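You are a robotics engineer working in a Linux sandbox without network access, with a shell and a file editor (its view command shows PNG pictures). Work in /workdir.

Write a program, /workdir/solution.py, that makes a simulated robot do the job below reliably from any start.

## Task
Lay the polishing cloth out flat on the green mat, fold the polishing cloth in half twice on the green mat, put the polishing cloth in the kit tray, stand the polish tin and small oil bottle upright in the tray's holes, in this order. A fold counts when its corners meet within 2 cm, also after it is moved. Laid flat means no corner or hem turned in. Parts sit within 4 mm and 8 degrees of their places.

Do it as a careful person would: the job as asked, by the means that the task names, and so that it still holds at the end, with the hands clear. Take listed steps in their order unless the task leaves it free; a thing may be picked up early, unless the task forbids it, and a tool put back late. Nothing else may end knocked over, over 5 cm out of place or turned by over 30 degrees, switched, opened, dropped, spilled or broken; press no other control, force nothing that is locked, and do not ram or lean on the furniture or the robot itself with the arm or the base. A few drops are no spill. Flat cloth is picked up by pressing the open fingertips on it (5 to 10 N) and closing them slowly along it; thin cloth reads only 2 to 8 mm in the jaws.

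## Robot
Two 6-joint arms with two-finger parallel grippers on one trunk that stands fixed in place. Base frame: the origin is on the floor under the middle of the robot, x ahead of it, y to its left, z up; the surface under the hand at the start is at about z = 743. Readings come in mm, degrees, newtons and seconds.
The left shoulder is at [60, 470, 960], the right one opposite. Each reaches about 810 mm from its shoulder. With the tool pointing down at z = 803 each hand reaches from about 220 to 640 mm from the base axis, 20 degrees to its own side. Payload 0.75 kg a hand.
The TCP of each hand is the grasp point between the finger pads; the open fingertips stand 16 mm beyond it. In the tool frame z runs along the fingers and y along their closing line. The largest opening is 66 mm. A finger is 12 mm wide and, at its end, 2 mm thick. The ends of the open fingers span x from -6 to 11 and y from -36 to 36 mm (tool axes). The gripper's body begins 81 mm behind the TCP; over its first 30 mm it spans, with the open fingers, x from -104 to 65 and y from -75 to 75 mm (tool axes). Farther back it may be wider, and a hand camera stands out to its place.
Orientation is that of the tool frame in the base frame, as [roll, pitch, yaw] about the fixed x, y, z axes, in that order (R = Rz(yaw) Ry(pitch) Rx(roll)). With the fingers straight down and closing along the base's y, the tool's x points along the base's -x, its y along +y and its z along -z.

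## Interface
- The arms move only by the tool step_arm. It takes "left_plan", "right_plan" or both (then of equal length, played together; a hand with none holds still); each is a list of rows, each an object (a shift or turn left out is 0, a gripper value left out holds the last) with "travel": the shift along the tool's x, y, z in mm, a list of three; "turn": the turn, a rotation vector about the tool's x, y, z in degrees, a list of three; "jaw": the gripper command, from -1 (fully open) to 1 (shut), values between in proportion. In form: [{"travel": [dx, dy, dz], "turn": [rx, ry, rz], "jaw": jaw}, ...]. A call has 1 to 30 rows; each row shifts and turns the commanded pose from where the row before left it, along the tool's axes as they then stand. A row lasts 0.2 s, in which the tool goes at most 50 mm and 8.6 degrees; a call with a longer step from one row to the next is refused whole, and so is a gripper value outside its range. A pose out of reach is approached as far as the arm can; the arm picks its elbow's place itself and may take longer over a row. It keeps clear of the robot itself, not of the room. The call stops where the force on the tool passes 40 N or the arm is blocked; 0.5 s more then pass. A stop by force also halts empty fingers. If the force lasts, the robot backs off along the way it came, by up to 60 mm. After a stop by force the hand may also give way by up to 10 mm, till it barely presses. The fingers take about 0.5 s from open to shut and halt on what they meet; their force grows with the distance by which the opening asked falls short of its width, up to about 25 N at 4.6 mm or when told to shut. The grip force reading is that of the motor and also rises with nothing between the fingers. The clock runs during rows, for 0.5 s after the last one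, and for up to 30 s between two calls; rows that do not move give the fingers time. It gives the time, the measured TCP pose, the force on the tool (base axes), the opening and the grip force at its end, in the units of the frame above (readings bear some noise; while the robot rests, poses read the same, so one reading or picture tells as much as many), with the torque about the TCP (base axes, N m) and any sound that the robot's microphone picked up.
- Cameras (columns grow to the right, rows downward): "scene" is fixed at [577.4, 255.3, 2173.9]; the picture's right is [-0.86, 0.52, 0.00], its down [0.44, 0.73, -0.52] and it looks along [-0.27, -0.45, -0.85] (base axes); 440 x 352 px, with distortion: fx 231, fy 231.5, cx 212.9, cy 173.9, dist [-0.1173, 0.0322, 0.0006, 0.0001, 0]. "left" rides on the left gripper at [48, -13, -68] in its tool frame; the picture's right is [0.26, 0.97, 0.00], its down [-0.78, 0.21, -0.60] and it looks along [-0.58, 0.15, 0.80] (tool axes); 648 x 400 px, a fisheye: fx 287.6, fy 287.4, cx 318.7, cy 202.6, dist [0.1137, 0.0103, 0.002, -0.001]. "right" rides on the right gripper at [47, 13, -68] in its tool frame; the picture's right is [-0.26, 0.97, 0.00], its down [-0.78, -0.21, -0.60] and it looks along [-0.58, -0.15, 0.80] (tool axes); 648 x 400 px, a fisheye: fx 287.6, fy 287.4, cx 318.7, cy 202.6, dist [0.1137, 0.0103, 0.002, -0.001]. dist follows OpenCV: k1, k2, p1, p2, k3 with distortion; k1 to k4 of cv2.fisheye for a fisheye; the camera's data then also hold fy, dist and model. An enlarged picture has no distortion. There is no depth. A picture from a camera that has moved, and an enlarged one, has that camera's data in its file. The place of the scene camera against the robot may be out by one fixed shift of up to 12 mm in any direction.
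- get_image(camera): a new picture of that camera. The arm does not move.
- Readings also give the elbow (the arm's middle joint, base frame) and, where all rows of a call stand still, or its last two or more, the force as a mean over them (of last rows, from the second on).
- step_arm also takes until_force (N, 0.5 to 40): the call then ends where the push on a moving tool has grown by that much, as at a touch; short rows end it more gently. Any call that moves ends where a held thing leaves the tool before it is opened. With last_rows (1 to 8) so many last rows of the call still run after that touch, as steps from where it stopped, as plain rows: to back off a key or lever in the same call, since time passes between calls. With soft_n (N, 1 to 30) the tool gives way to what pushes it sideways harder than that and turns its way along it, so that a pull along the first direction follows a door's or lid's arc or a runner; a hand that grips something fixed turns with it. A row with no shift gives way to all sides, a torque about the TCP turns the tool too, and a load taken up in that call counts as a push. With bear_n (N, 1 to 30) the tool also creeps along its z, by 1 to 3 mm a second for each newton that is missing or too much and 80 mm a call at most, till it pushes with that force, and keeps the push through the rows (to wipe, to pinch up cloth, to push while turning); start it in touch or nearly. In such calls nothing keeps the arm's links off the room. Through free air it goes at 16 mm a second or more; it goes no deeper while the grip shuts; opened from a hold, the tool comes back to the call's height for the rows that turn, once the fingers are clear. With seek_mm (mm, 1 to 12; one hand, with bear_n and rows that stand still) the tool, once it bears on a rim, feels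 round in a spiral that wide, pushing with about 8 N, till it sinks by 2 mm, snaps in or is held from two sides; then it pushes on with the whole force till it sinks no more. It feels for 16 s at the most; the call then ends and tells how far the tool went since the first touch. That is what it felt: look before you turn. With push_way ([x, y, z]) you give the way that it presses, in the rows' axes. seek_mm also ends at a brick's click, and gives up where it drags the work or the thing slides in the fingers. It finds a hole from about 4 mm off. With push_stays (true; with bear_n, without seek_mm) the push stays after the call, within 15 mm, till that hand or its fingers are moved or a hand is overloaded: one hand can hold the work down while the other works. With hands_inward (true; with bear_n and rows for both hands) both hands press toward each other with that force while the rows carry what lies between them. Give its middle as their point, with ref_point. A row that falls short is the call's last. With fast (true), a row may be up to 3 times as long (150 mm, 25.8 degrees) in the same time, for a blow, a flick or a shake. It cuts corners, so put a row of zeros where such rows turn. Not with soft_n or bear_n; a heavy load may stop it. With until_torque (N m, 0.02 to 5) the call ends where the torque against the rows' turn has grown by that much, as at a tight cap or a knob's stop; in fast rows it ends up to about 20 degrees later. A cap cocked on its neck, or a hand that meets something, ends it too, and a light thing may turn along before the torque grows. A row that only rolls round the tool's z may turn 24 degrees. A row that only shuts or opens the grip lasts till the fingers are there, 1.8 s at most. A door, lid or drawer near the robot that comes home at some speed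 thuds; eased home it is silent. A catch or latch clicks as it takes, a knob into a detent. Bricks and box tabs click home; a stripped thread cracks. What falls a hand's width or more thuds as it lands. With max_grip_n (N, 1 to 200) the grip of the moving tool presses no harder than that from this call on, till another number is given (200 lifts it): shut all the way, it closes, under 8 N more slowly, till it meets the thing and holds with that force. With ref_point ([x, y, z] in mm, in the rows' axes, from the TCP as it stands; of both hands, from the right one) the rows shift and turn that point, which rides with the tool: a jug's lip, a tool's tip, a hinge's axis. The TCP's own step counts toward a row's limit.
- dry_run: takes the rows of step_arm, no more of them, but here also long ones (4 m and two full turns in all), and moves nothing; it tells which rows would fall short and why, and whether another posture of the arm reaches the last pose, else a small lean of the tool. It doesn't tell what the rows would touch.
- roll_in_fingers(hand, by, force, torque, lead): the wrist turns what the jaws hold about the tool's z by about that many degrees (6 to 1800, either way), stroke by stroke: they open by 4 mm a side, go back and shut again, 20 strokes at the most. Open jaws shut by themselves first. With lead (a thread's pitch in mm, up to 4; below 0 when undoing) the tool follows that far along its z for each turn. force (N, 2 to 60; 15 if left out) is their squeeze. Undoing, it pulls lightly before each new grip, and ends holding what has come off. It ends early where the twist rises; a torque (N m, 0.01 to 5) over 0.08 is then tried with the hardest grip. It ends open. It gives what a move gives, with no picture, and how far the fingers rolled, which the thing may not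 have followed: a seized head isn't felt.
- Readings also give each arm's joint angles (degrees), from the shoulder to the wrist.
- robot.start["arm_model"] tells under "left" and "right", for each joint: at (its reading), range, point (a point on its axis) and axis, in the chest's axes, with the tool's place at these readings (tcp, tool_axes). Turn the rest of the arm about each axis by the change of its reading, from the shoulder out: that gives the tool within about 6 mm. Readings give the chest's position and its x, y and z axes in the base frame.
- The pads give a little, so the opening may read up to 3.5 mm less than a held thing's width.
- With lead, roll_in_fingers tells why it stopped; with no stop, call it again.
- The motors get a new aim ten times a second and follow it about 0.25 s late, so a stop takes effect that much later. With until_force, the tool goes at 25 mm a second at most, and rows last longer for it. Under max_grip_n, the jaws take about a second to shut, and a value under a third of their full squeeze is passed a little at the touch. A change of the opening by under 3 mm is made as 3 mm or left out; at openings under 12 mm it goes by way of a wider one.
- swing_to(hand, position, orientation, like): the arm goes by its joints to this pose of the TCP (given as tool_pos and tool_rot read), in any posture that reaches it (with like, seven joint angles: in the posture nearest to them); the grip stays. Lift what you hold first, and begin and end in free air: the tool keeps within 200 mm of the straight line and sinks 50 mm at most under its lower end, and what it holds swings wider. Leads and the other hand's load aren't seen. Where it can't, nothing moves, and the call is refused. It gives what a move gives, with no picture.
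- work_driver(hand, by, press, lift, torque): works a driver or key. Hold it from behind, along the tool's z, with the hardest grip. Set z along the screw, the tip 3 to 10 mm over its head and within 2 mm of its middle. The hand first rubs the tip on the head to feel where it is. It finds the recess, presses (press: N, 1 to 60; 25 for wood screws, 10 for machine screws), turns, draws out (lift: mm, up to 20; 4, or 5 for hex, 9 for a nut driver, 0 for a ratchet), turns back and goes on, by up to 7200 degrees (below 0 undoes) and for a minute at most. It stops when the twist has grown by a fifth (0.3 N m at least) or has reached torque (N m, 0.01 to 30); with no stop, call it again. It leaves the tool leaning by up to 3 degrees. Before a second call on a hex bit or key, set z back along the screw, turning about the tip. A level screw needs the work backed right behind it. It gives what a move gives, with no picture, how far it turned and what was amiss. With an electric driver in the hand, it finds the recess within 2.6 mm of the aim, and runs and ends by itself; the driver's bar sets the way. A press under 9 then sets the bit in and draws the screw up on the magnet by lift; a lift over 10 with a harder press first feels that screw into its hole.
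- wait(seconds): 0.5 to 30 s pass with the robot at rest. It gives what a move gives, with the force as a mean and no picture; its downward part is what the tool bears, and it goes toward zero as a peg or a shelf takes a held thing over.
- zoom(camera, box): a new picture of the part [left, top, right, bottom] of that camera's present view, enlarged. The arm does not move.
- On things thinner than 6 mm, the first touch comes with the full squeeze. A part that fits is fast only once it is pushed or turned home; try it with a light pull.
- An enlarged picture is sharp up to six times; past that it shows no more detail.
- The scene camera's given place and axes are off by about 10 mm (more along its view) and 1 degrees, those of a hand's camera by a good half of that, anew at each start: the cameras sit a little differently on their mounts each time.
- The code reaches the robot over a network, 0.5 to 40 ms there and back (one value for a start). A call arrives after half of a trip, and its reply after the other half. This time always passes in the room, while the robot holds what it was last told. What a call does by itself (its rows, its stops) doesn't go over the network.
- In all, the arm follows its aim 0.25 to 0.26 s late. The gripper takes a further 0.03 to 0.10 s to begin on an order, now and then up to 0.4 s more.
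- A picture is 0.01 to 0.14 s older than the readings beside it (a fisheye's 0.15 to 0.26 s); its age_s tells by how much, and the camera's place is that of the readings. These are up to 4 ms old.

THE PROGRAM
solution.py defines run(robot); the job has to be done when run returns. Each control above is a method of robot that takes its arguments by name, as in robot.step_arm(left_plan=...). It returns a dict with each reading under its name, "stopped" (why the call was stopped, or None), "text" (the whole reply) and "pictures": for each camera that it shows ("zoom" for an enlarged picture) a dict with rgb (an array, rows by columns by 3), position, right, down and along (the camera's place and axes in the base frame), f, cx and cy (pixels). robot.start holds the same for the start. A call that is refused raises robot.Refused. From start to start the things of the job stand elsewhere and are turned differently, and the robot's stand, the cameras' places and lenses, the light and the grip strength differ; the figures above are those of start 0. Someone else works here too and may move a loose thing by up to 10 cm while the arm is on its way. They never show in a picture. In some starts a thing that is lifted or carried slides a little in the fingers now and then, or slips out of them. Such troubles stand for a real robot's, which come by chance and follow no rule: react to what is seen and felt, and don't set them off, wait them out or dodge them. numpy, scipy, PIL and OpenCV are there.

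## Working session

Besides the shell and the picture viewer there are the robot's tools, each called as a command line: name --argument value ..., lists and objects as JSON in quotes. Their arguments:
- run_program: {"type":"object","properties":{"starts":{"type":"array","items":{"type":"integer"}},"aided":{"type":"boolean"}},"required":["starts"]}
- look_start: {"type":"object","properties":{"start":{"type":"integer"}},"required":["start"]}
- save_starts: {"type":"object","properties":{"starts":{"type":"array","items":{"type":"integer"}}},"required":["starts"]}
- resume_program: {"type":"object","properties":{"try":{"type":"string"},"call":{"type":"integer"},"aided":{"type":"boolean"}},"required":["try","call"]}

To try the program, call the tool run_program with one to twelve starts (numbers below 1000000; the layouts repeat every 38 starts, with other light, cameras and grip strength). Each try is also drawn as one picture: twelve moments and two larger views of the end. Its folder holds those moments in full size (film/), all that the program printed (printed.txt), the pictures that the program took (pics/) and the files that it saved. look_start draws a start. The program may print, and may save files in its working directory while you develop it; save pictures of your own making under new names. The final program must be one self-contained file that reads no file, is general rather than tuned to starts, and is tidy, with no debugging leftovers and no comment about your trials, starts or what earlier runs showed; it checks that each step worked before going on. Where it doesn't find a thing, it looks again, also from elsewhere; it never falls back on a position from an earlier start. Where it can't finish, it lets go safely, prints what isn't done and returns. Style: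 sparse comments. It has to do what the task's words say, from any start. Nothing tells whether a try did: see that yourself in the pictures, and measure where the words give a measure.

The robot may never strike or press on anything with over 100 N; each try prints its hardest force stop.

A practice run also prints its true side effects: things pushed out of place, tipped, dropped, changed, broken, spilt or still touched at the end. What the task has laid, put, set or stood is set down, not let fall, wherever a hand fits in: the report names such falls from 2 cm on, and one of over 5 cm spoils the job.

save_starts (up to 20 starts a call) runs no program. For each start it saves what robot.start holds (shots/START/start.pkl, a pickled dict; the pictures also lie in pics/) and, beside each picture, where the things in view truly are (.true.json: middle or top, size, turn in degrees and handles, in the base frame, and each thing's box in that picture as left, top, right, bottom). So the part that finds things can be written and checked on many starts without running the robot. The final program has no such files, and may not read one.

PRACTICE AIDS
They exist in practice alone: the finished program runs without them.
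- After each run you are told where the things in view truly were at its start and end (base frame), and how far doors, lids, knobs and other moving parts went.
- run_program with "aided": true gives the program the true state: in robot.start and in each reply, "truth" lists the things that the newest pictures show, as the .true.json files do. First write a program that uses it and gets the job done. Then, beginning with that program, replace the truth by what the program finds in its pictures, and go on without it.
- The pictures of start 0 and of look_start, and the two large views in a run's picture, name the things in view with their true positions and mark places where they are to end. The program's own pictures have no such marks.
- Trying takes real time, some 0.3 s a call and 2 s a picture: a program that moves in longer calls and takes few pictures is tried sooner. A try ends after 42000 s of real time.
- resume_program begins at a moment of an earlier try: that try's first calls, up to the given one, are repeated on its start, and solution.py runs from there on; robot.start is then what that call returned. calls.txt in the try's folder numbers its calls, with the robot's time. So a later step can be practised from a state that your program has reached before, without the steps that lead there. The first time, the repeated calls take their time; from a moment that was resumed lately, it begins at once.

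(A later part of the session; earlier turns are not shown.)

```bash
cd /workdir; cat src/c_view.py src/d_rig.py
```

```text
# ---------------------------------------------------------------- pictures

MAT_CHROMA = np.array([0.52, 0.29])


def camera_frame(picture):
    u, _, v = np.linalg.svd(np.array([picture[k] for k in ("right", "down", "along")], float).T)
    return frame(picture["position"], u @ v)


def disc(radius):
    size = 2 * int(round(radius)) + 1
    return cv2.getStructuringElement(cv2.MORPH_ELLIPSE, (size, size))


def shrink(mask, radius):
    return cv2.erode(mask.astype(np.uint8), disc(radius)) > 0


def grow(mask, radius):
    return cv2.dilate(mask.astype(np.uint8), disc(radius)) > 0


def blur(image, sigma):
    return cv2.GaussianBlur(image.astype(np.float32), (0, 0), sigma)


class Lens:
    def __init__(self, picture):
        self.size = np.array(picture["rgb"].shape[1::-1])
        self.focal = np.array([picture["f"], picture.get("fy", picture["f"])])
        self.centre = np.array([picture["cx"], picture["cy"]]) - 0.5
        self.angles = np.linspace(0, 1.45, 3000)
        k = picture.get("dist", np.zeros(5))
        if picture.get("model") == "fisheye":
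            self.radii = self.angles * np.polyval([*k[3::-1], 1], self.angles ** 2)
        else:
            r = np.tan(self.angles)
            self.radii = np.maximum.accumulate(r * np.polyval([k[4], k[1], k[0], 1], r * r))

    def pixels(self, points):
        angle = np.arctan2(norm(points[..., :2]), points[..., 2])
        radius = np.interp(angle, self.angles, self.radii)
        return unit(points[..., :2]) * radius[..., None] * self.focal + self.centre

    def rays(self, pixels):
        flat = (np.asarray(pixels, float) - self.centre) / self.focal
        angle = np.interp(norm(flat), self.radii, self.angles)[..., None]
        return np.concatenate([unit(flat) * np.sin(angle), np.cos(angle)], -1)


class View:
    """A picture with its camera's pose and its colours as logs of green over red and blue."""

    def __init__(self, picture, pose, cast=None):
        self.rgb = np.asarray(picture["rgb"])
        self.lens = Lens(picture)
        self.pose = pose
        logs = np.log(blur(self.rgb, 0.9) + 3)
        self.light = logs[..., 1]
        chroma = self.light[..., None] - logs[..., ::2]
        sample = chroma[::3, ::3][self.light[::3, ::3] > 3.6] - MAT_CHROMA
        if cast is None:
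            green = sample[(np.abs(sample.sum(1)) < 0.24) & (np.abs(sample[:, 0] - sample[:, 1]) < 0.8)]
            cast = np.median(green, 0) if len(green) > 300 else np.zeros(2)
        self.cast = cast
        for radius in (0.12, 0.08):
            near = sample[norm(sample - self.cast) < radius]
            if len(near) > 1000:
                self.cast = np.median(near, 0)
        chroma = chroma - self.cast.astype(np.float32)
        self.over_red, self.over_blue = chroma[..., 0], chroma[..., 1]
        self.mat = (norm(chroma - MAT_CHROMA) < 0.17) & (self.light > 3.3)

    def project(self, points):
        return self.lens.pixels(apply(np.linalg.inv(self.pose), points))

    def sample(self, layer, points):
        index = np.moveaxis(self.project(points)[..., ::-1], -1, 0)
        return ndimage.map_coordinates(layer, index, order=1, mode="nearest")

    def ground(self, pixels, z=0.0):
        """Where the pixels' rays meet the level z."""
        d = self.lens.rays(pixels) @ self.pose[:3, :3].T
        return self.pose[:3, 3] + d * ((z - self.pose[2, 3]) / np.minimum(d[..., 2], -1e-3))[..., None]


def grid_points(view):
    """Points on the mat's printed lines: pixels, normals and weights."""
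    grey = blur(np.log(view.rgb.sum(2, dtype=np.float32) + 10), 1.5)
    gy, gx = np.gradient(grey)
    gxy, gxx = np.gradient(gx)
    gyy = np.gradient(gy, axis=0)
    spread = np.hypot(gxx - gyy, 2 * gxy)
    curve = (spread - gxx - gyy) / 2
    strength = np.minimum(curve, spread)
    normal = heading(np.degrees(np.arctan2(-2 * gxy, gyy - gxx)) / 2)
    offset = (gx * normal[..., 0] + gy * normal[..., 1]) / np.maximum(curve, 1e-6)
    keep = shrink(grow(view.mat, 1), 5) & (np.abs(offset) < 0.6) & (strength > 0)
    keep[:3] = keep[-3:] = keep[:, :3] = keep[:, -3:] = False
    if keep.sum() < 300:
        return None
    keep &= strength > np.percentile(strength[keep], 55)
    pixels = np.argwhere(keep)[:, ::-1] + normal[keep] * offset[keep][:, None]
    return pixels, normal[keep], np.minimum(strength[keep] / np.percentile(strength[keep], 70), 1) ** 2


def fit_grid(view, shift_sigma, turn_sigma):
    """Camera pose and covariance that put the printed lines on the grid, up to whole cells."""
    found = grid_points(view)
    if found is None:
        return None
    pixels, normals, weights = found
    points = view.ground(pixels)
    along = np.abs(unit(view.ground(pixels + perp(normals)) - points))
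    across = np.eye(3)[(along[:, 0] > along[:, 1]).astype(int)]
    scale = np.abs(((view.ground(pixels + normals) - points) * across).sum(1))
    keep = ((along * across).sum(1) < 0.35) & (scale < 3)
    if keep.sum() < 250:
        return None
    pixels, weights, across, scale, points = (a[keep] for a in (pixels, weights, across, scale, points))
    rays = view.lens.rays(pixels)

    def off_line(p):
        d = ((p[:, :2] - GRID_ORIGIN) * across[:, :2]).sum(1)
        return (d + GRID_PITCH / 2) % GRID_PITCH - GRID_PITCH / 2

    seeds = points[::max(1, len(points) // 150), :2]
    distances = norm(seeds[:, None] - points[None, :, :2])
    window = np.exp(-0.5 * (distances / 28) ** 2) * weights
    phases = window @ (np.exp(2j * np.pi * off_line(points) / GRID_PITCH)[:, None] * across[:, :2])
    best = np.argmax(np.abs(phases).min(1) / np.sqrt(window.sum(1) + 10))
    pose = shifted(view.pose, at(-np.angle(phases[best]) / (2 * np.pi) * GRID_PITCH, 0))
    prior = np.diag([shift_sigma ** -2.0] * 3 + [turn_sigma ** -2.0] * 3)
    total = np.zeros(6)
    for radius, cut in zip((35, 35, 50, 50, 70, 70, 100, 100, 140, 190, 250, 350, 700, 700, 700),
                           (5, 4, 4, 3, 3, 3, 3, 2, 2, 2, 2, 2, 1, 0.5, 0.5)):
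        d = rays @ pose[:3, :3].T
        reach = d * (-pose[2, 3] / np.minimum(d[:, 2:], -1e-3))
        miss = off_line(pose[:3, 3] + reach)
        slope = across - UP * ((reach * across).sum(1) / reach[:, 2])[:, None]
        J = np.c_[slope, np.radians(np.cross(reach, slope))]
        w = np.clip(1 - (miss / (cut + 1.2 * scale)) ** 2, 0, 1) ** 2
        w *= 0.3 * weights * (distances[best] < radius) / (scale ** 2 + 0.1)
        information = J.T @ (J * w[:, None]) + prior
        step = -np.linalg.solve(information, J.T @ (w * miss) + prior @ total)
        total += step
        pose = frame(pose[:3, 3] + step[:3], rot_vec(step[3:]) @ pose[:3, :3])
    agree = (weights * np.cos(2 * np.pi * miss / GRID_PITCH)) @ across[:, :2]
    if (agree / (weights @ across[:, :2] + 10)).min() < 0.5:
        return None
    return pose, np.linalg.inv(information)


def fit_cells(view, pose, span):
    """Whole-cell shifts of the camera that fit the mat's edges about equally well."""
    v, u = np.mgrid[2:view.rgb.shape[0]:3, 2:view.rgb.shape[1]:3]
    d = view.lens.rays(np.stack([u, v], -1)) @ pose[:3, :3].T
    points = pose[:2, 3] - d[..., :2] * pose[2, 3] / np.minimum(d[..., 2:], -1e-3)
    near = np.abs(points).max(-1) < 400 + span
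    bench = (view.over_blue < -0.02) & (view.over_red > 0.08) & (view.light > 4)
    on, off = (points[shrink(mask, 2)[v, u] & near] for mask in (view.mat, bench))
    shifts = GRID_PITCH * np.arange(-(span // GRID_PITCH), span // GRID_PITCH + 1)

    def inside(p, slack):
        x, y = (np.abs(p[:, a] + shifts[:, None]) < MAT_HALF[a] + slack for a in (0, 1))
        return x.astype(np.float32) @ y.astype(np.float32).T

    wrong = len(on) - inside(on, 3) + inside(off, -3)
    if wrong.min() > 0.03 * len(on):
        return np.zeros((0, 2))
    return shifts[np.argwhere(wrong < wrong.min() + 8)]
# ---------------------------------------------------------------- moving and looking

class Rig:
    """Both arms and their cameras."""

    PLATE_EDGE = np.array([182.0, 0.0, 835.0])
    LEANS = np.moveaxis(np.mgrid[-90:91:6.0, -90:91:6.0], 0, -1)

    def __init__(self, robot):
        self.robot = robot
        self.arms = {hand: Arm(hand, robot.start) for hand in HANDS}
        self.lenses = {hand: Lens(robot.start["pictures"][hand]) for hand in HANDS}
        self.calibration = Calibration(self.arms)
        self.casts = {}
        self.things = {}
        self.at_rest = True

    @property
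    def front(self):
        """The spot before the robot where both hands work best."""
        return (self.arms["left"].root + self.arms["right"].root) / 2 + [370, 0]

    def nearer(self, point):
        return min(HANDS, key=lambda hand: norm(self.arms[hand].root - point[:2]))

    @contextlib.contextmanager
    def touching(self, name):
        """Lets the hands come close to this thing for a while."""
        thing = self.things.pop(name)
        try:
            yield
        finally:
            self.things[name] = thing

    def send(self, joints, gaps=None, **options):
        """Plays rows of joint commands; tells whether the robot stopped short of their end."""
        paths = {hand: np.vstack([self.arms[hand].command, rows]) for hand, rows in joints.items()}
        parts = np.ceil(leg_lengths({hand: self.arms[hand].tool(path) for hand, path in paths.items()}, 48, 8.2))
        marks = np.concatenate([[0], *(row + np.arange(1, count + 1) / count for row, count in enumerate(parts))])
        plans = {}
        for hand, path in paths.items():
            tools = self.arms[hand].tool(np.transpose([np.interp(marks, np.arange(len(path)), q) for q in path.T]))
            plans[hand] = [{"travel": step[:3, 3].round(6).tolist(), "turn": vec_rot(step[:3, :3]).round(6).tolist()}
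                           for step in np.linalg.inv(tools[:-1]) @ tools[1:]]
            if gaps and hand in gaps:
                openings = np.atleast_1d(gaps[hand])
                for row, gap in zip(plans[hand], np.interp(marks[1:] - 1, np.arange(len(openings)), openings)):
                    row["jaw"] = float(1 - 2 * gap / FULL_GAP)
            self.arms[hand].command = path[-1]
        for first in range(0, len(marks) - 1, 30):
            reply = self.read(self.robot.step_arm(
                **{hand + "_plan": plan[first:first + 30] for hand, plan in plans.items()}, **options))
            if reply["stopped"] or "out of reach" in reply["text"]:
                self.anchor(joints)
                return True
        return False

    def read(self, reply, at_rest=False):
        self.at_rest = at_rest
        for arm in self.arms.values():
            arm.read(reply)
        return reply

    def anchor(self, hands):
        """Holds the hands where they are, by a command that does not build on the ones before."""
        for hand in hands:
            arm = self.arms[hand]
            arm.goal, arm.lead = arm.joints.copy(), np.zeros(6)
            arm.command = arm.aim(arm.goal, 0)
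            tool = arm.tool(arm.command)
            angles = Rotation.from_matrix(tool[:3, :3]).as_euler("xyz", degrees=True)
            try:
                self.read(self.robot.swing_to(hand=hand, position=tool[:3, 3].tolist(),
                                              orientation=angles.tolist(), like=arm.posture))
            except self.robot.Refused:
                arm.command = arm.joints.copy()

    def follow(self, joints, gaps=None, press=0.0):
        """Follows joint paths; gaps and press may change from row to row."""
        return self.send({hand: [self.arms[hand].aim(*row) for row in zip(path, np.broadcast_to(press, len(path)))]
                          for hand, path in joints.items()}, gaps)

    def jaws(self, hands, gaps, press=0.0):
        """Takes the jaws through these gaps, with the hands standing still."""
        return self.follow({hand: [self.arms[hand].goal] * len(gaps) for hand in hands}, dict.fromkeys(hands, gaps), press)

    def room(self, hand, joints):
        """Clearance of an arm from the bench, the robot's own plate and the things about."""
        arm = self.arms[hand]
        balls = arm.balls(joints)
        plate = apply(arm.base, self.PLATE_EDGE)
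        gaps = [balls[..., 2:, 2] - arm.RADII[2:], norm(np.maximum((balls - plate)[..., ::2], 0)) - arm.RADII]
        for centre, half, top in self.things.values():
            outside = np.concatenate([np.abs(balls[..., :2] - centre) - half, balls[..., 2:] - top], -1)
            gaps.append(norm(np.maximum(outside, 0)) - arm.RADII)
        return np.concatenate(gaps, -1).min(-1)

    def apart(self, joints):
        """Clearance between the arms; one that is not named stands still."""
        left, right = (arm.balls(joints.get(hand, arm.goal)) for hand, arm in self.arms.items())
        gaps = norm(left[..., :, None, :] - right[..., None, :, :]) - Arm.RADII - Arm.RADII[:, None]
        return gaps.min((-1, -2))

    def feasible(self, poses, slack=0.0):
        """Which of the hands' poses are within reach and clear of everything."""
        joints = {hand: self.arms[hand].solve(T) for hand, T in poses.items()}
        ok = self.apart(joints) > 10 - 5 * slack
        for hand, T in poses.items():
            ok = ok & (self.arms[hand].margin(T) > -slack) & (self.room(hand, joints[hand]) > 6 - 3 * slack)
        return ok

    def clear_above(self, hand, poses):
        """Which poses the hand can go straight down to, with the other one at rest."""
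        away = {OTHER[hand]: self.arms[OTHER[hand]].home}
        return np.all([self.feasible({hand: shifted(poses, z * UP), **away}) for z in (-2, 65)], 0)

    def move(self, ways, speed=150.0, gaps=None, rest=0, ease=False, close=False):
        """Moves the hands together along straight lines through their lists of poses.

        A close move is a short one that is meant to come near things."""
        ways = {hand: [self.arms[hand].target, *np.reshape(way, (-1, 4, 4))] for hand, way in ways.items()}
        times = np.r_[0, np.cumsum(leg_lengths(ways, 0.2 * speed, 6))]
        count = int(np.ceil(times[-1])) + 3 * ease
        pace = np.minimum(np.minimum(np.arange(count), np.arange(count)[::-1]) + 1, 4 if ease else 1)
        ticks = np.r_[np.cumsum(pace) / pace.sum(), np.ones(rest)] * times[-1]
        poses = {hand: along(way, np.interp(ticks, times, np.arange(len(times)))) for hand, way in ways.items()}
        if not close and not self.feasible({hand: T[min(2, count - 1):] for hand, T in poses.items()}, slack=3).all():
            raise Failure("a move was out of reach or in the way of something")
        return self.follow({hand: self.arms[hand].solve(T) for hand, T in poses.items()}, gaps)

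    def settle(self, hand, pose, tolerance):
        """Comes down to a pose aslant, so that the joints' friction repeats, till the hand is there."""
        arm = self.arms[hand]
        for _ in range(4):
            self.move({hand: [shifted(pose, at(6 * heading(arm.outward(pose[:3, 3]) + 90), 14)), pose]}, 45, close=True)
            self.trim([hand])
            if norm((arm.pose - pose)[:2, 3]) < tolerance:
                return

    def seek(self, hand):
        """Lets the robot feel for a hole with what the hand holds."""
        self.send({hand: [self.arms[hand].command] * 3}, bear_n=6, seek_mm=5)
        self.anchor([hand])

    def strains(self, hand, ideal, partner=None):
        """Costs of a grid of leans from an ideal pose, and the grid's two axes.

        With the other hand's fingertips at partner, leaning about the line to it is cheap."""
        arm, point = self.arms[hand], ideal[:3, 3]
        line = heading(arm.outward(point)) if partner is None else (partner - point)[:2]
        axes = unit([at(line, 0), at(perp(line), 0)])
        poses = frame(point, rot_vec(self.LEANS.reshape(-1, 2) @ axes) @ ideal[:3, :3])
        joints = arm.solve(poses)
        if partner is None:
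            spare = self.apart({hand: joints}) - 20
        else:
            spare = norm(line) / 2 - 7 - ((arm.balls(joints) - point) @ axes[0] + arm.RADII)[:, :len(arm.BALLS)].max(1)
        short = np.maximum([4 - arm.margin(poses, roll=False), 6 - self.room(hand, joints) / 2, -spare / 2], 0).sum(0)
        costs = norm(self.LEANS / [70, 70 if partner is None else 40]) ** 2
        return costs + 0.3 * short.reshape(costs.shape) ** 2, axes

    def leaning(self, hand, ideals, partners):
        """Poses near the ideal ones that lean smoothly, and no more than reach and room need."""
        costs, axes = zip(*(self.strains(hand, T, partner) for T, partner in zip(ideals, partners)))
        size = len(self.LEANS)
        totals = [(norm(self.LEANS) / 16) ** 2 + costs[0]]
        steps = -(norm(self.LEANS[size // 2 - 2:size // 2 + 3, size // 2 - 2:size // 2 + 3]) / 16) ** 2
        for cost in costs[1:]:
            totals.append(ndimage.grey_erosion(totals[-1], structure=steps, mode="nearest") + cost)
        leans = []
        for total in totals[::-1]:
            step = (norm(self.LEANS - leans[-1]) / 16) ** 2 if leans else 0
            leans.append(self.LEANS.reshape(-1, 2)[np.argmin(total + step)])
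        leans = ndimage.gaussian_filter1d(leans[::-1], 0.7, axis=0, mode="nearest")
        poses = frame(ideals[:, :3, 3], rot_vec(np.einsum("ni,nij->nj", leans, axes)) @ ideals[:, :3, :3])
        return self.arms[hand].within_limits(poses)

    def steer(self, ways):
        """Close-set poses along lists of ideal poses, leant to stay within reach."""
        ways = {hand: [self.arms[hand].target, *np.reshape(way, (-1, 4, 4))] for hand, way in ways.items()}
        counts = np.ceil(leg_lengths(ways, 22, 8))
        marks = np.concatenate([leg + np.arange(1, count + 1) / count for leg, count in enumerate(counts)])
        ideals = {hand: along(way, marks) for hand, way in ways.items()}
        return {hand: self.leaning(hand, T, ideals[OTHER[hand]][:, :3, 3] if len(ways) == 2 else [None] * len(T))
                for hand, T in ideals.items()}

    def route(self, stages):
        """Joint paths through these stages, or None if they come too near something."""
        here = {hand: arm.goal for hand, arm in self.arms.items()}
        legs = []
        for stage in stages:
            count = 1
            for hand, end in stage.items():
                tools = self.arms[hand].chain(np.linspace(here[hand], end, 21))
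                steps = np.linalg.inv(tools[:-1]) @ tools[1:]
                count = max(count, norm(steps[:, :3, 3]).max() / 1.9, norm(vec_rot(steps[:, :3, :3])).max() / 0.31)
            ticks = np.cumsum(np.r_[0, np.ones(int(count + 0.4)), 0.5, 0.15])[:, None]
            legs.append({hand: q + (stage.get(hand, q) - q) * ticks / ticks[-1] for hand, q in here.items()})
            here.update(stage)
        moving = {hand for stage in stages for hand in stage}
        joints = {hand: np.vstack([legs[0][hand][:1], *(leg[hand][1:] for leg in legs)]) for hand in moving}
        checks = [(self.apart(joints), 25)]
        for hand, path in joints.items():
            checks += [(self.room(hand, path), 25), (self.arms[hand].place(path)[:, 2, 3], 100)]
        if any(gaps.min() < min(wanted, gaps[0] - 5, gaps[-1] - 5) for gaps, wanted in checks):
            return None
        return {hand: path[1:] for hand, path in joints.items()}

    def swing(self, poses, gaps=None, spare=1):
        """Moves the hands through free air by their joints, by a detour if need be."""
        ends = {hand: self.arms[hand].solve(pose) for hand, pose in poses.items()}
        homes = {hand: self.arms[hand].solve(self.arms[hand].home) for hand in poses}
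        singly = [{hand: end} for hand, end in ends.items()]
        plans = [[ends], singly, singly[::-1]]
        for share in (0.15, 0.3, 0.6, 1.0):
            plans.append([{hand: share * homes[hand] + (1 - share) * (self.arms[hand].goal + end) / 2
                           for hand, end in ends.items()}, ends])
        for order in itertools.permutations(poses):
            backs = [{hand: np.r_[self.arms[hand].goal[0], homes[hand][1:5], self.arms[hand].goal[5]]} for hand in order]
            fronts = {hand: np.r_[end[0], homes[hand][1:5], end[5]] for hand, end in ends.items()}
            plans.append([*backs, fronts, *singly])
        for detours in np.random.default_rng(0).normal([0, -15, 10, 0, 0, 0], [12, 10, 20, 10, 10, 30], (80, 2, 6)):
            plans.append([{hand: np.clip(end + detour, self.arms[hand].low, self.arms[hand].high)
                           for (hand, end), detour in zip(ends.items(), detours)}, ends])
        for stages in plans:
            joints = self.route(stages)
            if joints:
                if not self.follow(joints, gaps):
                    return self.trim(joints, 0.5)
                if spare:
                    return self.swing(poses, gaps, spare - 1)
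                raise Failure("an arm was stopped on its way")
        raise Failure("no clear way for the arms")

    def withdraw(self, hands=HANDS):
        """Raises the hands and takes them to their places of rest."""
        low = {hand: self.arms[hand] for hand in hands if self.arms[hand].target[2, 3] < 60}
        if low:
            self.move(self.steer({hand: shifted(arm.target, UP * (70 - arm.target[2, 3])) for hand, arm in low.items()}), close=True)
        away = {hand: self.arms[hand].home for hand in hands if not np.allclose(self.arms[hand].target, self.arms[hand].home, atol=1)}
        if away:
            self.swing(away)

    def trim(self, hands, share=1.0):
        """After a move in free air, makes up for what the hands fell short by."""
        for hand in hands:
            arm = self.arms[hand]
            arm.bias = np.clip(arm.bias + share * (arm.goal - arm.joints), -1.5, 1.5)

    def look(self, hand, learn=True):
        """A picture from a hand; where the mat is in it, the calibration learns from it."""
        arm = self.arms[hand]
        if not self.at_rest:
            self.read(self.robot.wait(seconds=0.5), at_rest=True)
        picture = self.robot.get_image(camera=hand)["pictures"][hand]
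        view = View(picture, arm.pose @ arm.eye, self.casts.get(hand))
        known = len(self.calibration.shots[hand])
        found = learn and fit_grid(view, *((15, 5) if known < 4 else (4, 1)))
        if not found:
            return view
        pose, covariance = found
        self.casts[hand] = view.cast
        shifts = fit_cells(view, pose, 300 if known < 1 else 60)
        strays = norm(shifts + pose[:2, 3] - view.pose[:2, 3])
        if len(shifts) == 1 and known < 4 or len(shifts) and known >= 3 and strays.min() < 7:
            view.pose = shifted(pose, at(shifts[np.argmin(strays)], 0))
            self.calibration.add(hand, view.pose, covariance)
            self.calibration.fit()
        return view

    def zoom(self, hand, view, points):
        """An enlarged picture of the part of a view, just taken, that holds these points."""
        pixels = view.project(points)
        low, high = np.maximum(pixels.min(0), 0), np.minimum(pixels.max(0), view.lens.size)
        if (high - low).min() < 10:
            return view
        picture = self.robot.zoom(camera=hand, box=[int(x) for x in (*low, *high)])["pictures"]["zoom"]
        return View(picture, view.pose, view.cast)

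    def viewpoint(self, hand, point, distance, yaw, slant, row=85):
        """Hand pose that shows the point in this picture row, looking along yaw at this slant."""
        arm, lens = self.arms[hand], self.lenses[hand]
        ray = arm.eye[:3, :3] @ lens.rays([lens.centre[0], row])
        right = unit(arm.eye[:3, 0] - ray * (ray @ arm.eye[:3, 0]))
        sight = hand_pose(point, yaw, slant)[..., :3, :3]
        R = sight @ np.array([np.cross(right, ray), right, ray])
        return frame(point - distance * sight[..., 2] - R @ arm.eye[:3, 3], R)

    def hidden(self, hand, poses, points, joints):
        """For each pose, the share of the points that its camera misses, with the other arm at joints."""
        arm, other, lens = self.arms[hand], self.arms[OTHER[hand]], self.lenses[hand]
        points = np.vstack([points, 0.4 * (points + np.roll(points, 1, 0)) + 0.2 * points.mean(0)])
        eyes = (poses @ arm.eye)[:, None, :3, 3]
        sights = unit(points - eyes)
        rays = sights @ poses[:, :3, :3]
        outside = (np.abs(lens.pixels(rays @ arm.eye[:3, :3]) - lens.size / 2) > lens.size / 2 - 6).any(-1)
        jaws = arm.eye[:3, 3] + rays * ((np.sign(rays[..., 1:2]) * 32 - arm.eye[1, 3]) / rays[..., 1:2])
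        fingers = (jaws[..., 2] < 3) & (np.abs(jaws[..., 0]) < 12 - 0.25 * jaws[..., 2])
        plate = apply(arm.base, self.PLATE_EDGE) - eyes
        ledge = sights[..., 0] * plate[..., 2] / sights[..., 2] < plate[..., 0]
        limbs = (norm(np.cross(other.balls(joints) - eyes[:, :, None], sights[:, :, None])) < other.RADII).any(-1)
        return (outside | fingers | ledge | limbs).mean(1)

    def lookout(self, hand, points, turn=0.0, partner=None):
        """A near and steep pose from which the hand sees the points, with the other hand at partner."""
        arm, other = self.arms[hand], self.arms[OTHER[hand]]
        centre = (points.min(0) + points.max(0)) / 2
        turns, slants, distances = (a.ravel() for a in np.mgrid[-45:46:15, 16:65:6, 220:561:40])
        poses = np.vstack([self.viewpoint(hand, centre, distances[:, None], arm.outward(centre) + turn + turns, slants, row)
                           for row in (90, 115, 140)])
        cost = np.tile(slants + 0.3 * np.abs(turns) + distances / 10, 3)
        partner = other.target if partner is None else partner
        joints = {hand: arm.solve(poses), other.hand: other.solve(partner)}
        ok = (arm.margin(poses) > 1) & (self.room(hand, joints[hand]) > 25) & (self.apart(joints) > 35)
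        if not ok.any():
            return None
        return poses[ok][np.argmin(cost[ok] + 250 * self.hidden(hand, poses[ok], points, joints[other.hand]))]

    def inspect(self, hand, points, turn=0.0):
        """Takes a hand to where it sees the points; returns an enlarged view of them, or None."""
        pose = self.lookout(hand, points, turn)
        if pose is None:
            return None
        self.swing({hand: pose}, {hand: FULL_GAP})
        return self.zoom(hand, self.look(hand), np.vstack([ring_of(p, 20, z) for p in points for z in (0, 60)]))

    def calibrate(self):
        """Looks at the mat from a spread of postures."""
        # x and y of the point looked at, distance, turn from the arm's direction, slant
        stations = [(0, 60, 450, 0, 22), (-40, 120, 380, 50, 15), (40, 130, 380, -45, 20),
                    (-120, 170, 260, 85, 15), (60, 180, 260, 0, 35), (-130, 170, 240, -70, 15),
                    (-140, 170, 230, 0, -12), (-60, 100, 420, 20, 10), (0, 150, 330, -20, 30),
                    (-100, 150, 300, 40, 25), (-80, 140, 300, -50, 5)]
        for x, y, distance, turn, slant in stations:
            poses = {}
            for hand, arm in self.arms.items():
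                point = np.array([x, SIDE[hand] * y, 0.0])
                options = self.viewpoint(hand, point, distance, arm.outward(point) + SIDE[hand] * turn,
                                         slant + np.arange(0, 30, 5))
                options = options[(arm.margin(options) > 0) & (self.room(hand, arm.solve(options)) > 15)]
                if len(options) and len(self.calibration.shots[hand]) < 7:
                    poses[hand] = options[0]
            if len(poses) == 2 and not self.feasible(poses):
                hand = min(HANDS, key=lambda h: -len(self.calibration.shots[h]))
                poses[hand] = self.arms[hand].home
            if poses and self.feasible(poses):
                self.swing(poses, dict.fromkeys(poses, FULL_GAP))
                for hand in poses:
                    self.look(hand)
        if min(len(shots) for shots in self.calibration.shots.values()) < 4:
            raise Failure("the green mat was not found")
```

```bash
cd /workdir; cat src/e_clothsight.py; cat dev/hook.py
```

```text
# ---------------------------------------------------------------- seeing the cloth

class ClothMap:
    """A view laid onto the mat's plane at 1 mm a pixel, with the cloth and its hem marked."""

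    HALF = 360
    LEVEL = 2.0

    def __init__(self, view, centre=(0, 0)):
        self.view = view
        self.origin = np.round(centre[:2]) - self.HALF
        places = np.moveaxis(np.mgrid[:2 * self.HALF, :2 * self.HALF], 0, -1) + self.origin
        pixels = view.project(np.dstack([places, np.full(places.shape[:2], self.LEVEL)])).astype(np.float32)
        layers = np.dstack([view.over_red, view.over_blue, view.light]).astype(np.float32)
        self.over_red, self.over_blue, self.light = cv2.split(cv2.remap(layers, pixels, None, cv2.INTER_LINEAR))
        warm = (self.over_blue - self.over_red > 0.72) & (self.over_red < 0.1) & (self.light > 2.9)
        yellow = warm & (self.over_blue > 0.85) & (self.over_red > -0.35)
        wood = grow(shrink((self.over_blue + 0.8 * self.over_red < 0.43) & (self.over_red < -0.05), 3), 3)
        labels, count = ndimage.label(warm & ~wood & grow(yellow, 9))
        votes = np.bincount(labels[yellow], minlength=count + 1)
        self.cloth = (votes > max(150, 0.02 * votes.max()))[labels]
        self.bare = ~self.cloth & (self.light > 2.9) & ((self.over_red > 0.3) | (self.light > 4.3))
        self.area = self.cloth.sum()
        redness = -self.over_red / np.maximum(self.over_blue - self.over_red, 0.5)
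        self.redness = redness - (np.median(redness[self.cloth]) if self.area else 0)
        self.hem = np.clip((self.redness - 0.05) / 0.12, 0, 1) * grow(self.cloth, 1)

    def sample(self, layer, points):
        index = np.moveaxis(np.asarray(points) - self.origin, -1, 0)
        return ndimage.map_coordinates(np.asarray(layer, np.float32), index, order=1)

    def points(self):
        return np.argwhere(self.cloth) + self.origin

    def outline(self):
        """The outline at 1 mm steps, anticlockwise, with its inward normals."""
        contours, _ = cv2.findContours(self.cloth.astype(np.uint8), cv2.RETR_EXTERNAL, cv2.CHAIN_APPROX_NONE)
        ring = max(contours, key=cv2.contourArea)[:, 0, ::-1].astype(np.float32)
        ring = ring if cv2.contourArea(ring, True) > 0 else ring[::-1]
        ring = ndimage.gaussian_filter1d(ring, 1.2, axis=0, mode="wrap")
        run = np.r_[0, np.cumsum(norm(np.diff(ring, axis=0)))]
        ring = np.stack([np.interp(np.arange(run[-1]), run, c) for c in ring.T], 1) + self.origin
        return ring, perp(unit(np.roll(ring, -4, 0) - np.roll(ring, 4, 0)))

    def edges(self):
        """The points of the outline that have bare ground beside them, with their inward normals."""
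        if self.area < 500:
            return np.zeros((2, 0, 2))
        ring, normals = self.outline()
        free = self.sample(self.bare, ring - 5 * normals) > 0.5
        return ring[free], normals[free]

    def border(self, point, inward, reach):
        """How far inward of a point the edge runs that faces this way near it; or None."""
        ring, normals = self.edges()
        depths = (ring - point) @ inward
        near = (np.abs((ring - point) @ perp(inward)) < 14) & (np.abs(depths) < reach) & (normals @ inward > 0.75)
        return np.median(depths[near]) if near.sum() > 8 else None

    def corner(self, guess, ways, reach):
        """The corner near a guess whose hems run along these two ways; or None."""
        for span in (reach + 20, 24):
            offsets = [self.border(guess + span * other, way, reach) for way, other in (ways, ways[::-1])]
            if None in offsets:
                return None
            guess = guess + np.dot(offsets, ways)
        return guess


def fit_end(sheets, middle, onward, width):
    """The middle and the outward way of the cloth's lying end, found from rough ones."""
    ring, normals = (np.vstack(parts) for parts in zip(*(sheet.edges() for sheet in sheets)))
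    run = np.arange(8, 60, 4)
    edges = [(cKDTree(ring[normals @ inward > 0.8]), np.stack(np.broadcast_arrays(*points), 1)) for side in (-1, 1)
             for inward, points in ((-onward, (0, side * (width / 2 - 1.4 * run))), (-side * perp(onward), (-run, side * width / 2)))]

    def score(ends, step):
        axes = np.stack([heading(ends[:, 2]), heading(ends[:, 2] + 90)], 1)
        misses = np.hstack([tree.query(ends[:, None, :2] + points @ axes)[0] for tree, points in edges])
        return np.exp(-(misses / (step + 4)) ** 2).mean(1)

    end, quality = climb(score, np.r_[middle, bearing(onward)], [1, 1, 60 / width], [16, 8, 4, 2, 1, 0.5])
    if quality < 0.25:
        raise Failure("the cloth's other end was not seen")
    return end[:2], heading(end[2])


class Spots:
    """Places along a map's outline, graded by how likely a pinch there takes one hem alone."""

    PITCH = 4

    def __init__(self, sheet, other):
        self.sheet = sheet
        self.openness = min(sheet.area, other.area) / CLOTH ** 2
        ring, inward = sheet.outline()
        depths = np.arange(1, 5)[:, None, None]

        def nearby(values, size=13):
            return ndimage.uniform_filter1d(values.astype(float), size, mode="wrap")

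        def angle(near, far):
            ahead, behind = (np.roll(ring, far * s, 0) - np.roll(ring, near * s, 0) for s in (-1, 1))
            return (bearing(behind) - bearing(ahead)) % 360

        hem = sheet.sample(sheet.hem, ring + depths * inward).max(0)
        bare = sheet.sample(sheet.bare, ring - (2 * depths + 4) * inward).mean(0)
        creases = np.clip(np.hypot(*np.gradient(blur(sheet.light, 1.0))) / 0.06 - 0.5, 0, 1)
        flaws = sheet.sample(np.where(sheet.cloth, np.maximum(sheet.hem, creases), 1),
                             ring + np.arange(8, 24, 2)[:, None, None] * inward).mean(0)
        raised = cKDTree(other.outline()[0]).query(ring)[0]
        grade = nearby(hem) * nearby(bare) * np.exp(-3 * nearby(flaws) - ((angle(0, 12) - 178) / 50) ** 2)
        grade *= (0.25 + 0.75 * np.exp(-(nearby(raised) / 5) ** 2)) * (1 - nearby(other.sample(other.bare, ring + 5 * inward)))
        corner = nearby(hem, 41) * np.exp(-((angle(4, 18) - 88) / 30) ** 2)
        notch = np.clip((angle(2, 14) - 200) / 70, 0, 0.85)
        self.points, self.inward, self.hem, self.grade, self.corner, self.notch = (
            a[::self.PITCH] for a in (ring, inward, nearby(hem, 5), grade, corner, notch))

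    def hold(self, index, sense):
        """A spot and the way inward; or the corner just behind it, and also the way along the hem."""
        point, inward = self.points[index], self.inward[index]
        ways = np.array([inward, -sense * perp(inward)])
        behind = self.corner.take(index - sense * np.arange(13), mode="wrap")
        beside = self.grade.take(index - sense * (np.argmax(behind) - 7), mode="wrap")
        cornered = behind.max() > 0.4 and beside > 0.5 * self.grade[index]
        corner = self.sheet.corner(point - np.argmax(behind) * self.PITCH * ways[1], ways, 10) if cornered else None
        return (point, ways[:1]) if corner is None else (corner, ways)

    def runs(self):
        """Pairs of spots that may share a hem: their indices, their distance along it, and their worth."""
        count = len(self.points)
        first = np.arange(count)[:, None]
        steps = np.arange(min(count // 2, 380 // self.PITCH))
        last = (first + steps) % count
        hem = np.cumsum(self.hem[last], 1) / (steps + 1)
        breaks = np.roll(np.maximum.accumulate(np.maximum(self.corner, self.notch)[last] * (steps > 2), 1), 2, 1)
        length = np.broadcast_to(steps * self.PITCH, last.shape)
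        worth = np.interp(length, [90, 200, 245, 270, 310, 380], [0, 0.6, 0.8, 1, 1, 0.6])
        worth *= np.abs(hem) ** 1.5 * (1 - breaks) * np.sqrt(np.abs(self.grade[first] * self.grade[last]))
        worth *= np.minimum(norm(self.points[last] - self.points[first]) / (length + 1), 1) ** (14 * max(self.openness - 0.27, 0))
        return np.broadcast_to(first, last.shape).ravel(), last.ravel(), length.ravel(), worth.ravel()


class Patch:
    """The cloth as a four-sided patch, from maps that share their origin."""

    def __init__(self, sheets):
        whole = copy.copy(sheets[0])
        whole.cloth = np.any([sheet.cloth for sheet in sheets], 0)
        whole.cloth &= ~np.any([shrink(sheet.bare, 1) for sheet in sheets], 0)
        whole.hem = np.max([sheet.hem for sheet in sheets], 0)
        ring, inward = whole.outline()
        box = cv2.boxPoints(cv2.minAreaRect(ring.astype(np.float32)))
        self.corners = box[np.argsort(bearing(box - box.mean(0)))].astype(float)
        for _ in range(2):
            nearest = np.argmin(self.depths(ring), 1)
            if np.bincount(nearest, minlength=4).min() > 20:
                lines = np.array([cv2.fitLine(ring[nearest == side].astype(np.float32), cv2.DIST_L1, 0, 0.01, 0.01)[:, 0]
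                                  for side in range(4)], float)
                lines = np.c_[perp(lines[:, :2]), -(perp(lines[:, :2]) * lines[:, 2:]).sum(1)]
                meets = np.cross(np.roll(lines, 1, 0), lines)
                if np.abs(meets[:, 2]).min() > 0.7:
                    self.corners = meets[:, :2] / meets[:, 2:]
        self.sheets = sheets
        self.ring = ring
        self.centre = self.corners.mean(0)
        self.middles = (np.roll(self.corners, -1, 0) + self.corners) / 2
        self.middles += np.diag(self.depths(ring[cKDTree(ring).query(self.middles)[1]]))[:, None] * self.inward
        self.sides = norm(np.roll(self.corners, -1, 0) - self.corners)
        self.area = whole.cloth.sum()
        self.blunt = cKDTree(ring).query(self.corners)[0]
        self.ragged = np.abs(self.depths(ring).min(1)).max()
        hem = whole.sample(whole.hem, ring + np.arange(0, 6)[:, None, None] * inward).max(0) > 0.4
        self.hemmed = np.bincount(nearest, hem, 4) / (np.bincount(nearest, minlength=4) + 1e-9)
        strays = np.sort(self.depths(np.argwhere(whole.cloth & (whole.hem > 0.7)) + whole.origin).min(1))
        self.stray = strays[-15] if len(strays) > 15 else 0.0

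    @property
    def inward(self):
        return perp(unit(np.roll(self.corners, -1, 0) - self.corners))

    def depths(self, points):
        """How far inside each of the sides the points lie."""
        return ((points[:, None] - self.corners) * self.inward).sum(-1)

    @property
    def unevenness(self):
        """Below 1 if the cloth lies open with no corner or hem turned in."""
        return max((CLOTH - self.sides.min()) / 14, self.blunt.max() / 11, self.ragged / 10,
                   (1 - self.hemmed.min()) / 0.12, self.stray / 13)

# ======== development hooks (never part of the final program)
import pickle, time, os, sys, traceback
np.set_printoptions(precision=1,suppress=True,linewidth=200)
class Spy:
    def __init__(s,robot):
        s.r=robot; s.start=robot.start; s.Refused=robot.Refused; s.last=dict(robot.start); s.n=0; s.f=open('log.txt','w'); s.t0=time.time(); s.rig=None; s.mat=None
        os.makedirs('v',exist_ok=True); s.note_truth(robot.start)
    def note_truth(s,r):
        for t in r.get('truth',[]):
            if t['name']=='green mat': s.mat=np.array(t['top'])
            if t['name']=='kit tray' and 'top' in t and s.mat is None: s.mat=np.array(t['top'])+[79,385,-2]
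    def __getattr__(s,name):
        def f(**k):
            try: r=getattr(s.r,name)(**k)
            except s.Refused as e: s.log('STOP refused',name,e); raise
            s.n+=1; s.last.update(r); s.note_truth(r)
            if name in('get_image','zoom'): s.pic=list(r['pictures'].values())[0]
            if r.get('stopped'): s.log('STOP',name,r['stopped'][:60])
            if 'out of reach' in r.get('text',''): s.log('STOP short',r['text'].split('out of reach')[1][30:130])
            return r
        return f
    def log(s,*a): print('[%d t%.0f r%.0f]'%(s.n,s.last.get('clock',0),time.time()-s.t0),*a,file=s.f,flush=True)
    def truth(s,name='polishing cloth',key='own_corners'):
        for t in s.last.get('truth',[]):
            if t['name']==name and key in t:
                v=np.array(t[key]); return v-s.mat if v.ndim and v.shape[-1]==3 and key!='size' else v
SPY=None
def log(*a): SPY.log(*a)
def _dump(kind,hand,view):
    p={k:v for k,v in SPY.pic.items() if k!='rgb'}
    cv2.imwrite('v/%04d_%s.png'%(SPY.n,hand),view.rgb[...,::-1])
    pickle.dump(dict(p=p,pose=view.pose,cast=view.cast,hand=hand,kind=kind,truth=SPY.last.get('truth'),mat=SPY.mat,arms={h:(a.pose,a.gap,a.eye) for h,a in SPY.rig.arms.items()},stack=[f.name for f in traceback.extract_stack()[-7:-2]]),open('v/%04d_%s.pkl'%(SPY.n,hand),'wb'))
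_look,_zoom=Rig.look,Rig.zoom
def look_(self,hand,*a,**k):
    arm=self.arms[hand]; before=arm.pose@arm.eye; n=len(self.calibration.shots[hand]); tip=np.linalg.inv(arm.eye)
    v=_look(self,hand,*a,**k); _dump('look',hand,v)
    d=((v.pose-before)@tip)[:3,3]
    if VERB or norm(d)>3 and n>6: log('look',hand,'learnt' if len(self.calibration.shots[hand])>n else 'NOT learnt',d)
    return v
def zoom_(self,hand,*a,**k):
    v=_zoom(self,hand,*a,**k); _dump('zoom',hand,v); return v
Rig.look,Rig.zoom=look_,zoom_
VERB=False
def checkpoint(rig,tag,**extra):
    d={k:v for k,v in rig.__dict__.items() if k!='robot'}
    pickle.dump((d,SPY.n,SPY.mat,SPY.start,extra),open('ck_%d.pkl'%SPY.n,'wb')); log('CHECKPOINT',tag)
def begin(robot,ck=None):
    global SPY
    SPY=Spy(robot)
    if ck is None: rig=Rig(SPY); extra={}
    else:
        d,SPY.n,SPY.mat,SPY.start,extra=_Un(open('/workdir/runs/'+ck,'rb')).load()
        rig=Rig.__new__(Rig); rig.__dict__.update(d); rig.robot=SPY
        for a in rig.arms.values():
            if not hasattr(a,'posture'): a.posture=list(robot.start.get(a.hand+'_joint angles',SPY.start[a.hand+'_joint angles']))
            if not hasattr(a,'low'): a.low=np.maximum(a.limits[:,0]+4,[-120,-30,32,-100,14,-168]); a.high=np.minimum(a.limits[:,1]-2,[120,70,165,100,124,168])
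            if not hasattr(a,'bias'): a.bias=np.zeros(6); a.command=a.command-a.SAG*a.burden(a.goal); a.lead=np.sign(a.lead)
    SPY.rig=rig; SPY.extra=extra
    return rig
class _Un(pickle.Unpickler):
    def find_class(s,m,n): return globals()[n] if n in globals() and isinstance(globals()[n],type) and not m.startswith(('numpy','scipy')) else super().find_class(m,n)
import types as _t
_m=_t.ModuleType('devmod'); sys.modules['devmod']=_m
for _k,_v in list(globals().items()):
    if isinstance(_v,type) and _v.__module__==Rig.__module__ and _v is not Rig: _v.__module__='devmod'; setattr(_m,_k,_v)
Rig.__module__='devmod'; _m.Rig=Rig
def snap(tag='',c=(0,0,60),half=(270,270,80)):
    """scene zoom for my own eyes"""
    p=SPY.start['pictures']['scene']; T=SPY.rig.arms['left'].base@camera_frame(p)
    u=Lens(p).pixels(apply(np.linalg.inv(T),np.array(c)+np.array(list(itertools.product((-1,1),repeat=3)))*half))
    m=u.mean(0); u=m+(u-m)*.72
    r=SPY.zoom(camera='scene',box=[int(x) for x in (*np.maximum(u.min(0),0),*np.minimum(u.max(0),[440,352]))])
    os.makedirs('s',exist_ok=True); cv2.imwrite('s/%04d_%s.png'%(SPY.n,tag),r['pictures']['zoom']['rgb'][...,::-1])
    t=SPY.truth()
    log('snap',tag,None if t is None else t.astype(int).tolist(),SPY.truth(key='lies_open'),'gaps',[a.gap for a in SPY.rig.arms.values()])
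def true_things(rig):
    for t in SPY.start.get('truth',[]):
        if 'foot_top_z' in t and t['name'] in('polish tin','small oil bottle'): rig.things[t['name']]=((np.array(t['centre'])-SPY.mat)[:2],np.array(t['size'][:2])/2,t['foot_top_z'][1]-743)
    rig.things['tray']=(np.array([-40,-385.]),np.array([143,104.]),27)
def guarded(f):
    def run(robot):
        try: f(robot)
        except Exception as e:
            log(traceback.format_exc()); print('EXC',repr(e)[:200])
    return run
def traced(cls,name,fmt=None):
    f=getattr(cls,name)
    def g(self,*a,**k):
        r=f(self,*a,**k); log(name,fmt(self,r,*a) if fmt else r); return r
    setattr(cls,name,g)
def gaps_(): return [a.gap for a in SPY.rig.arms.values()]
def yt(T): return T[:3,3].astype(int).tolist(),int(bearing(-T[:2,0])),int(np.degrees(np.arccos(-T[2,2])))
traced(ClothWork,'pinch',lambda s,r,P,*a:(r,gaps_(),[(h[0],*yt(T)) for h,T in P.items()],'W'+''.join(str(len(w)) for w in a[1].values())))
traced(ClothWork,'lay_out',lambda s,r,*a:(r,int(a[-1]),int(s.bar[4]),gaps_()))
traced(ClothWork,'trail')
traced(Rig,'jaws',lambda s,r,H,*a:[(h[0],(s.arms[h].pose-s.arms[h].target)[:3,3],s.arms[h].force.round(),s.arms[h].gap,SPY.last[h+'_grip_force']) for h in H])
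def ps(P): return 'u%.2f'%P.unevenness,P.sides.round(),'b',P.blunt.round(),'r%.0f s%.0f a%.2f'%(P.ragged,P.stray,P.area/CLOTH**2),(P.hemmed*100).round()
_send=Rig.send
def send_(self,joints,*a,**k):
    r=_send(self,joints,*a,**k)
    with open('send.pkl','ab') as f:
        for h in joints:
            m=self.arms[h]; pickle.dump(dict(n=SPY.n,h=h,cmd=m.command,q=m.joints,goal=m.goal,lead=m.lead,F=m.force,gap=m.gap,T=m.target,P=m.pose,stop=r,rows=np.array(joints[h]),by=[x.name for x in traceback.extract_stack()[-7:-1]]),f)
    return r
Rig.send=send_
_pi=Patch.__init__
def pi_(s,*a,**k): _pi(s,*a,**k); t=SPY.truth(); s.sheets[0].view.rgb.shape[:2]!=(400,648) and log('patch',*ps(s),None if t is None else t.astype(int).tolist(),SPY.truth(key='lies_open'))
Patch.__init__=pi_
_rel=ClothWork.release
def rel_(s,hands,*a,**k):
    if SNAP:
        for h in hands: s.rig.look(h,False)
    return _rel(s,hands,*a,**k)
ClothWork.release=rel_; SNAP=True
_feas=Rig.feasible
def feas_(s,poses,slack=0.0):
    ok=_feas(s,poses,slack)
    if slack and not np.all(ok):
        J={h:s.arms[h].solve(T) for h,T in poses.items()}; i=np.argmin(ok)
        log('INFEASIBLE rows',np.flatnonzero(~ok),'of',len(ok),'apart %.0f'%s.apart(J).min(),[(h,T[i,:3,3],J[h][i],'m%.0f r%.0f'%(s.arms[h].margin(T).min(),s.room(h,J[h]).min())) for h,T in poses.items()])
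    return ok
Rig.feasible=feas_
_cl=climb; QS=[0]
def climb(*a): r=_cl(*a); QS.append(round(float(r[1]),2)); return r
def tf(part):
    t=SPY.truth(part.name,'centre'); return None if t is None else (t-[0,0,part.height/2],SPY.truth(part.name,'tilt'))
traced(Part,'find',lambda s,r,*a:(s.name,r,QS[-1],tf(s)))
_ft=fit_tray
def fit_tray(*a): r=_ft(*a); log('tray',r[0][:2,3],'%.1f q%.2f'%(bearing(r[0][:2,0]),r[1])); return r
traced(Rig,'settle',lambda s,r,h,T,*a:(s.arms[h].pose-T)[:3,3])
traced(Rig,'seek',lambda s,r,h:(s.arms[h].pose[:3,3],SPY.last['text'][:300]))
for _n in('grasp','carry','set_down','insert'): traced(KitWork,_n,lambda s,r,h,*a:(h,r,s.arms[h].gap,s.arms[h].pose[:3,3],s.arms[h].force))
traced(KitWork,'seated')
traced(ClothWork,'fold',lambda s,r,*a:bool(r)); traced(ClothWork,'lifts_stack'); traced(ClothWork,'find_edge',lambda s,r,h,g,w:(h,r-g)); traced(ClothWork,'pack',lambda s,r,*a:r)
_fe=fit_end
def fit_end(S,m,o,w):
    try: r=_fe(S,m,o,w)
    finally: q=QS[-1]
    log('fit_end',r[0],r[0]-m,'%.1f'%bearing(r[1]),q); return r
traced(ClothWork,'unpack')
import glob
def run_no(): return max(int(os.path.basename(d)[:3]) for d in glob.glob('/workdir/runs/[0-9]*') if os.path.exists(d+'/film.png'))+1
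```

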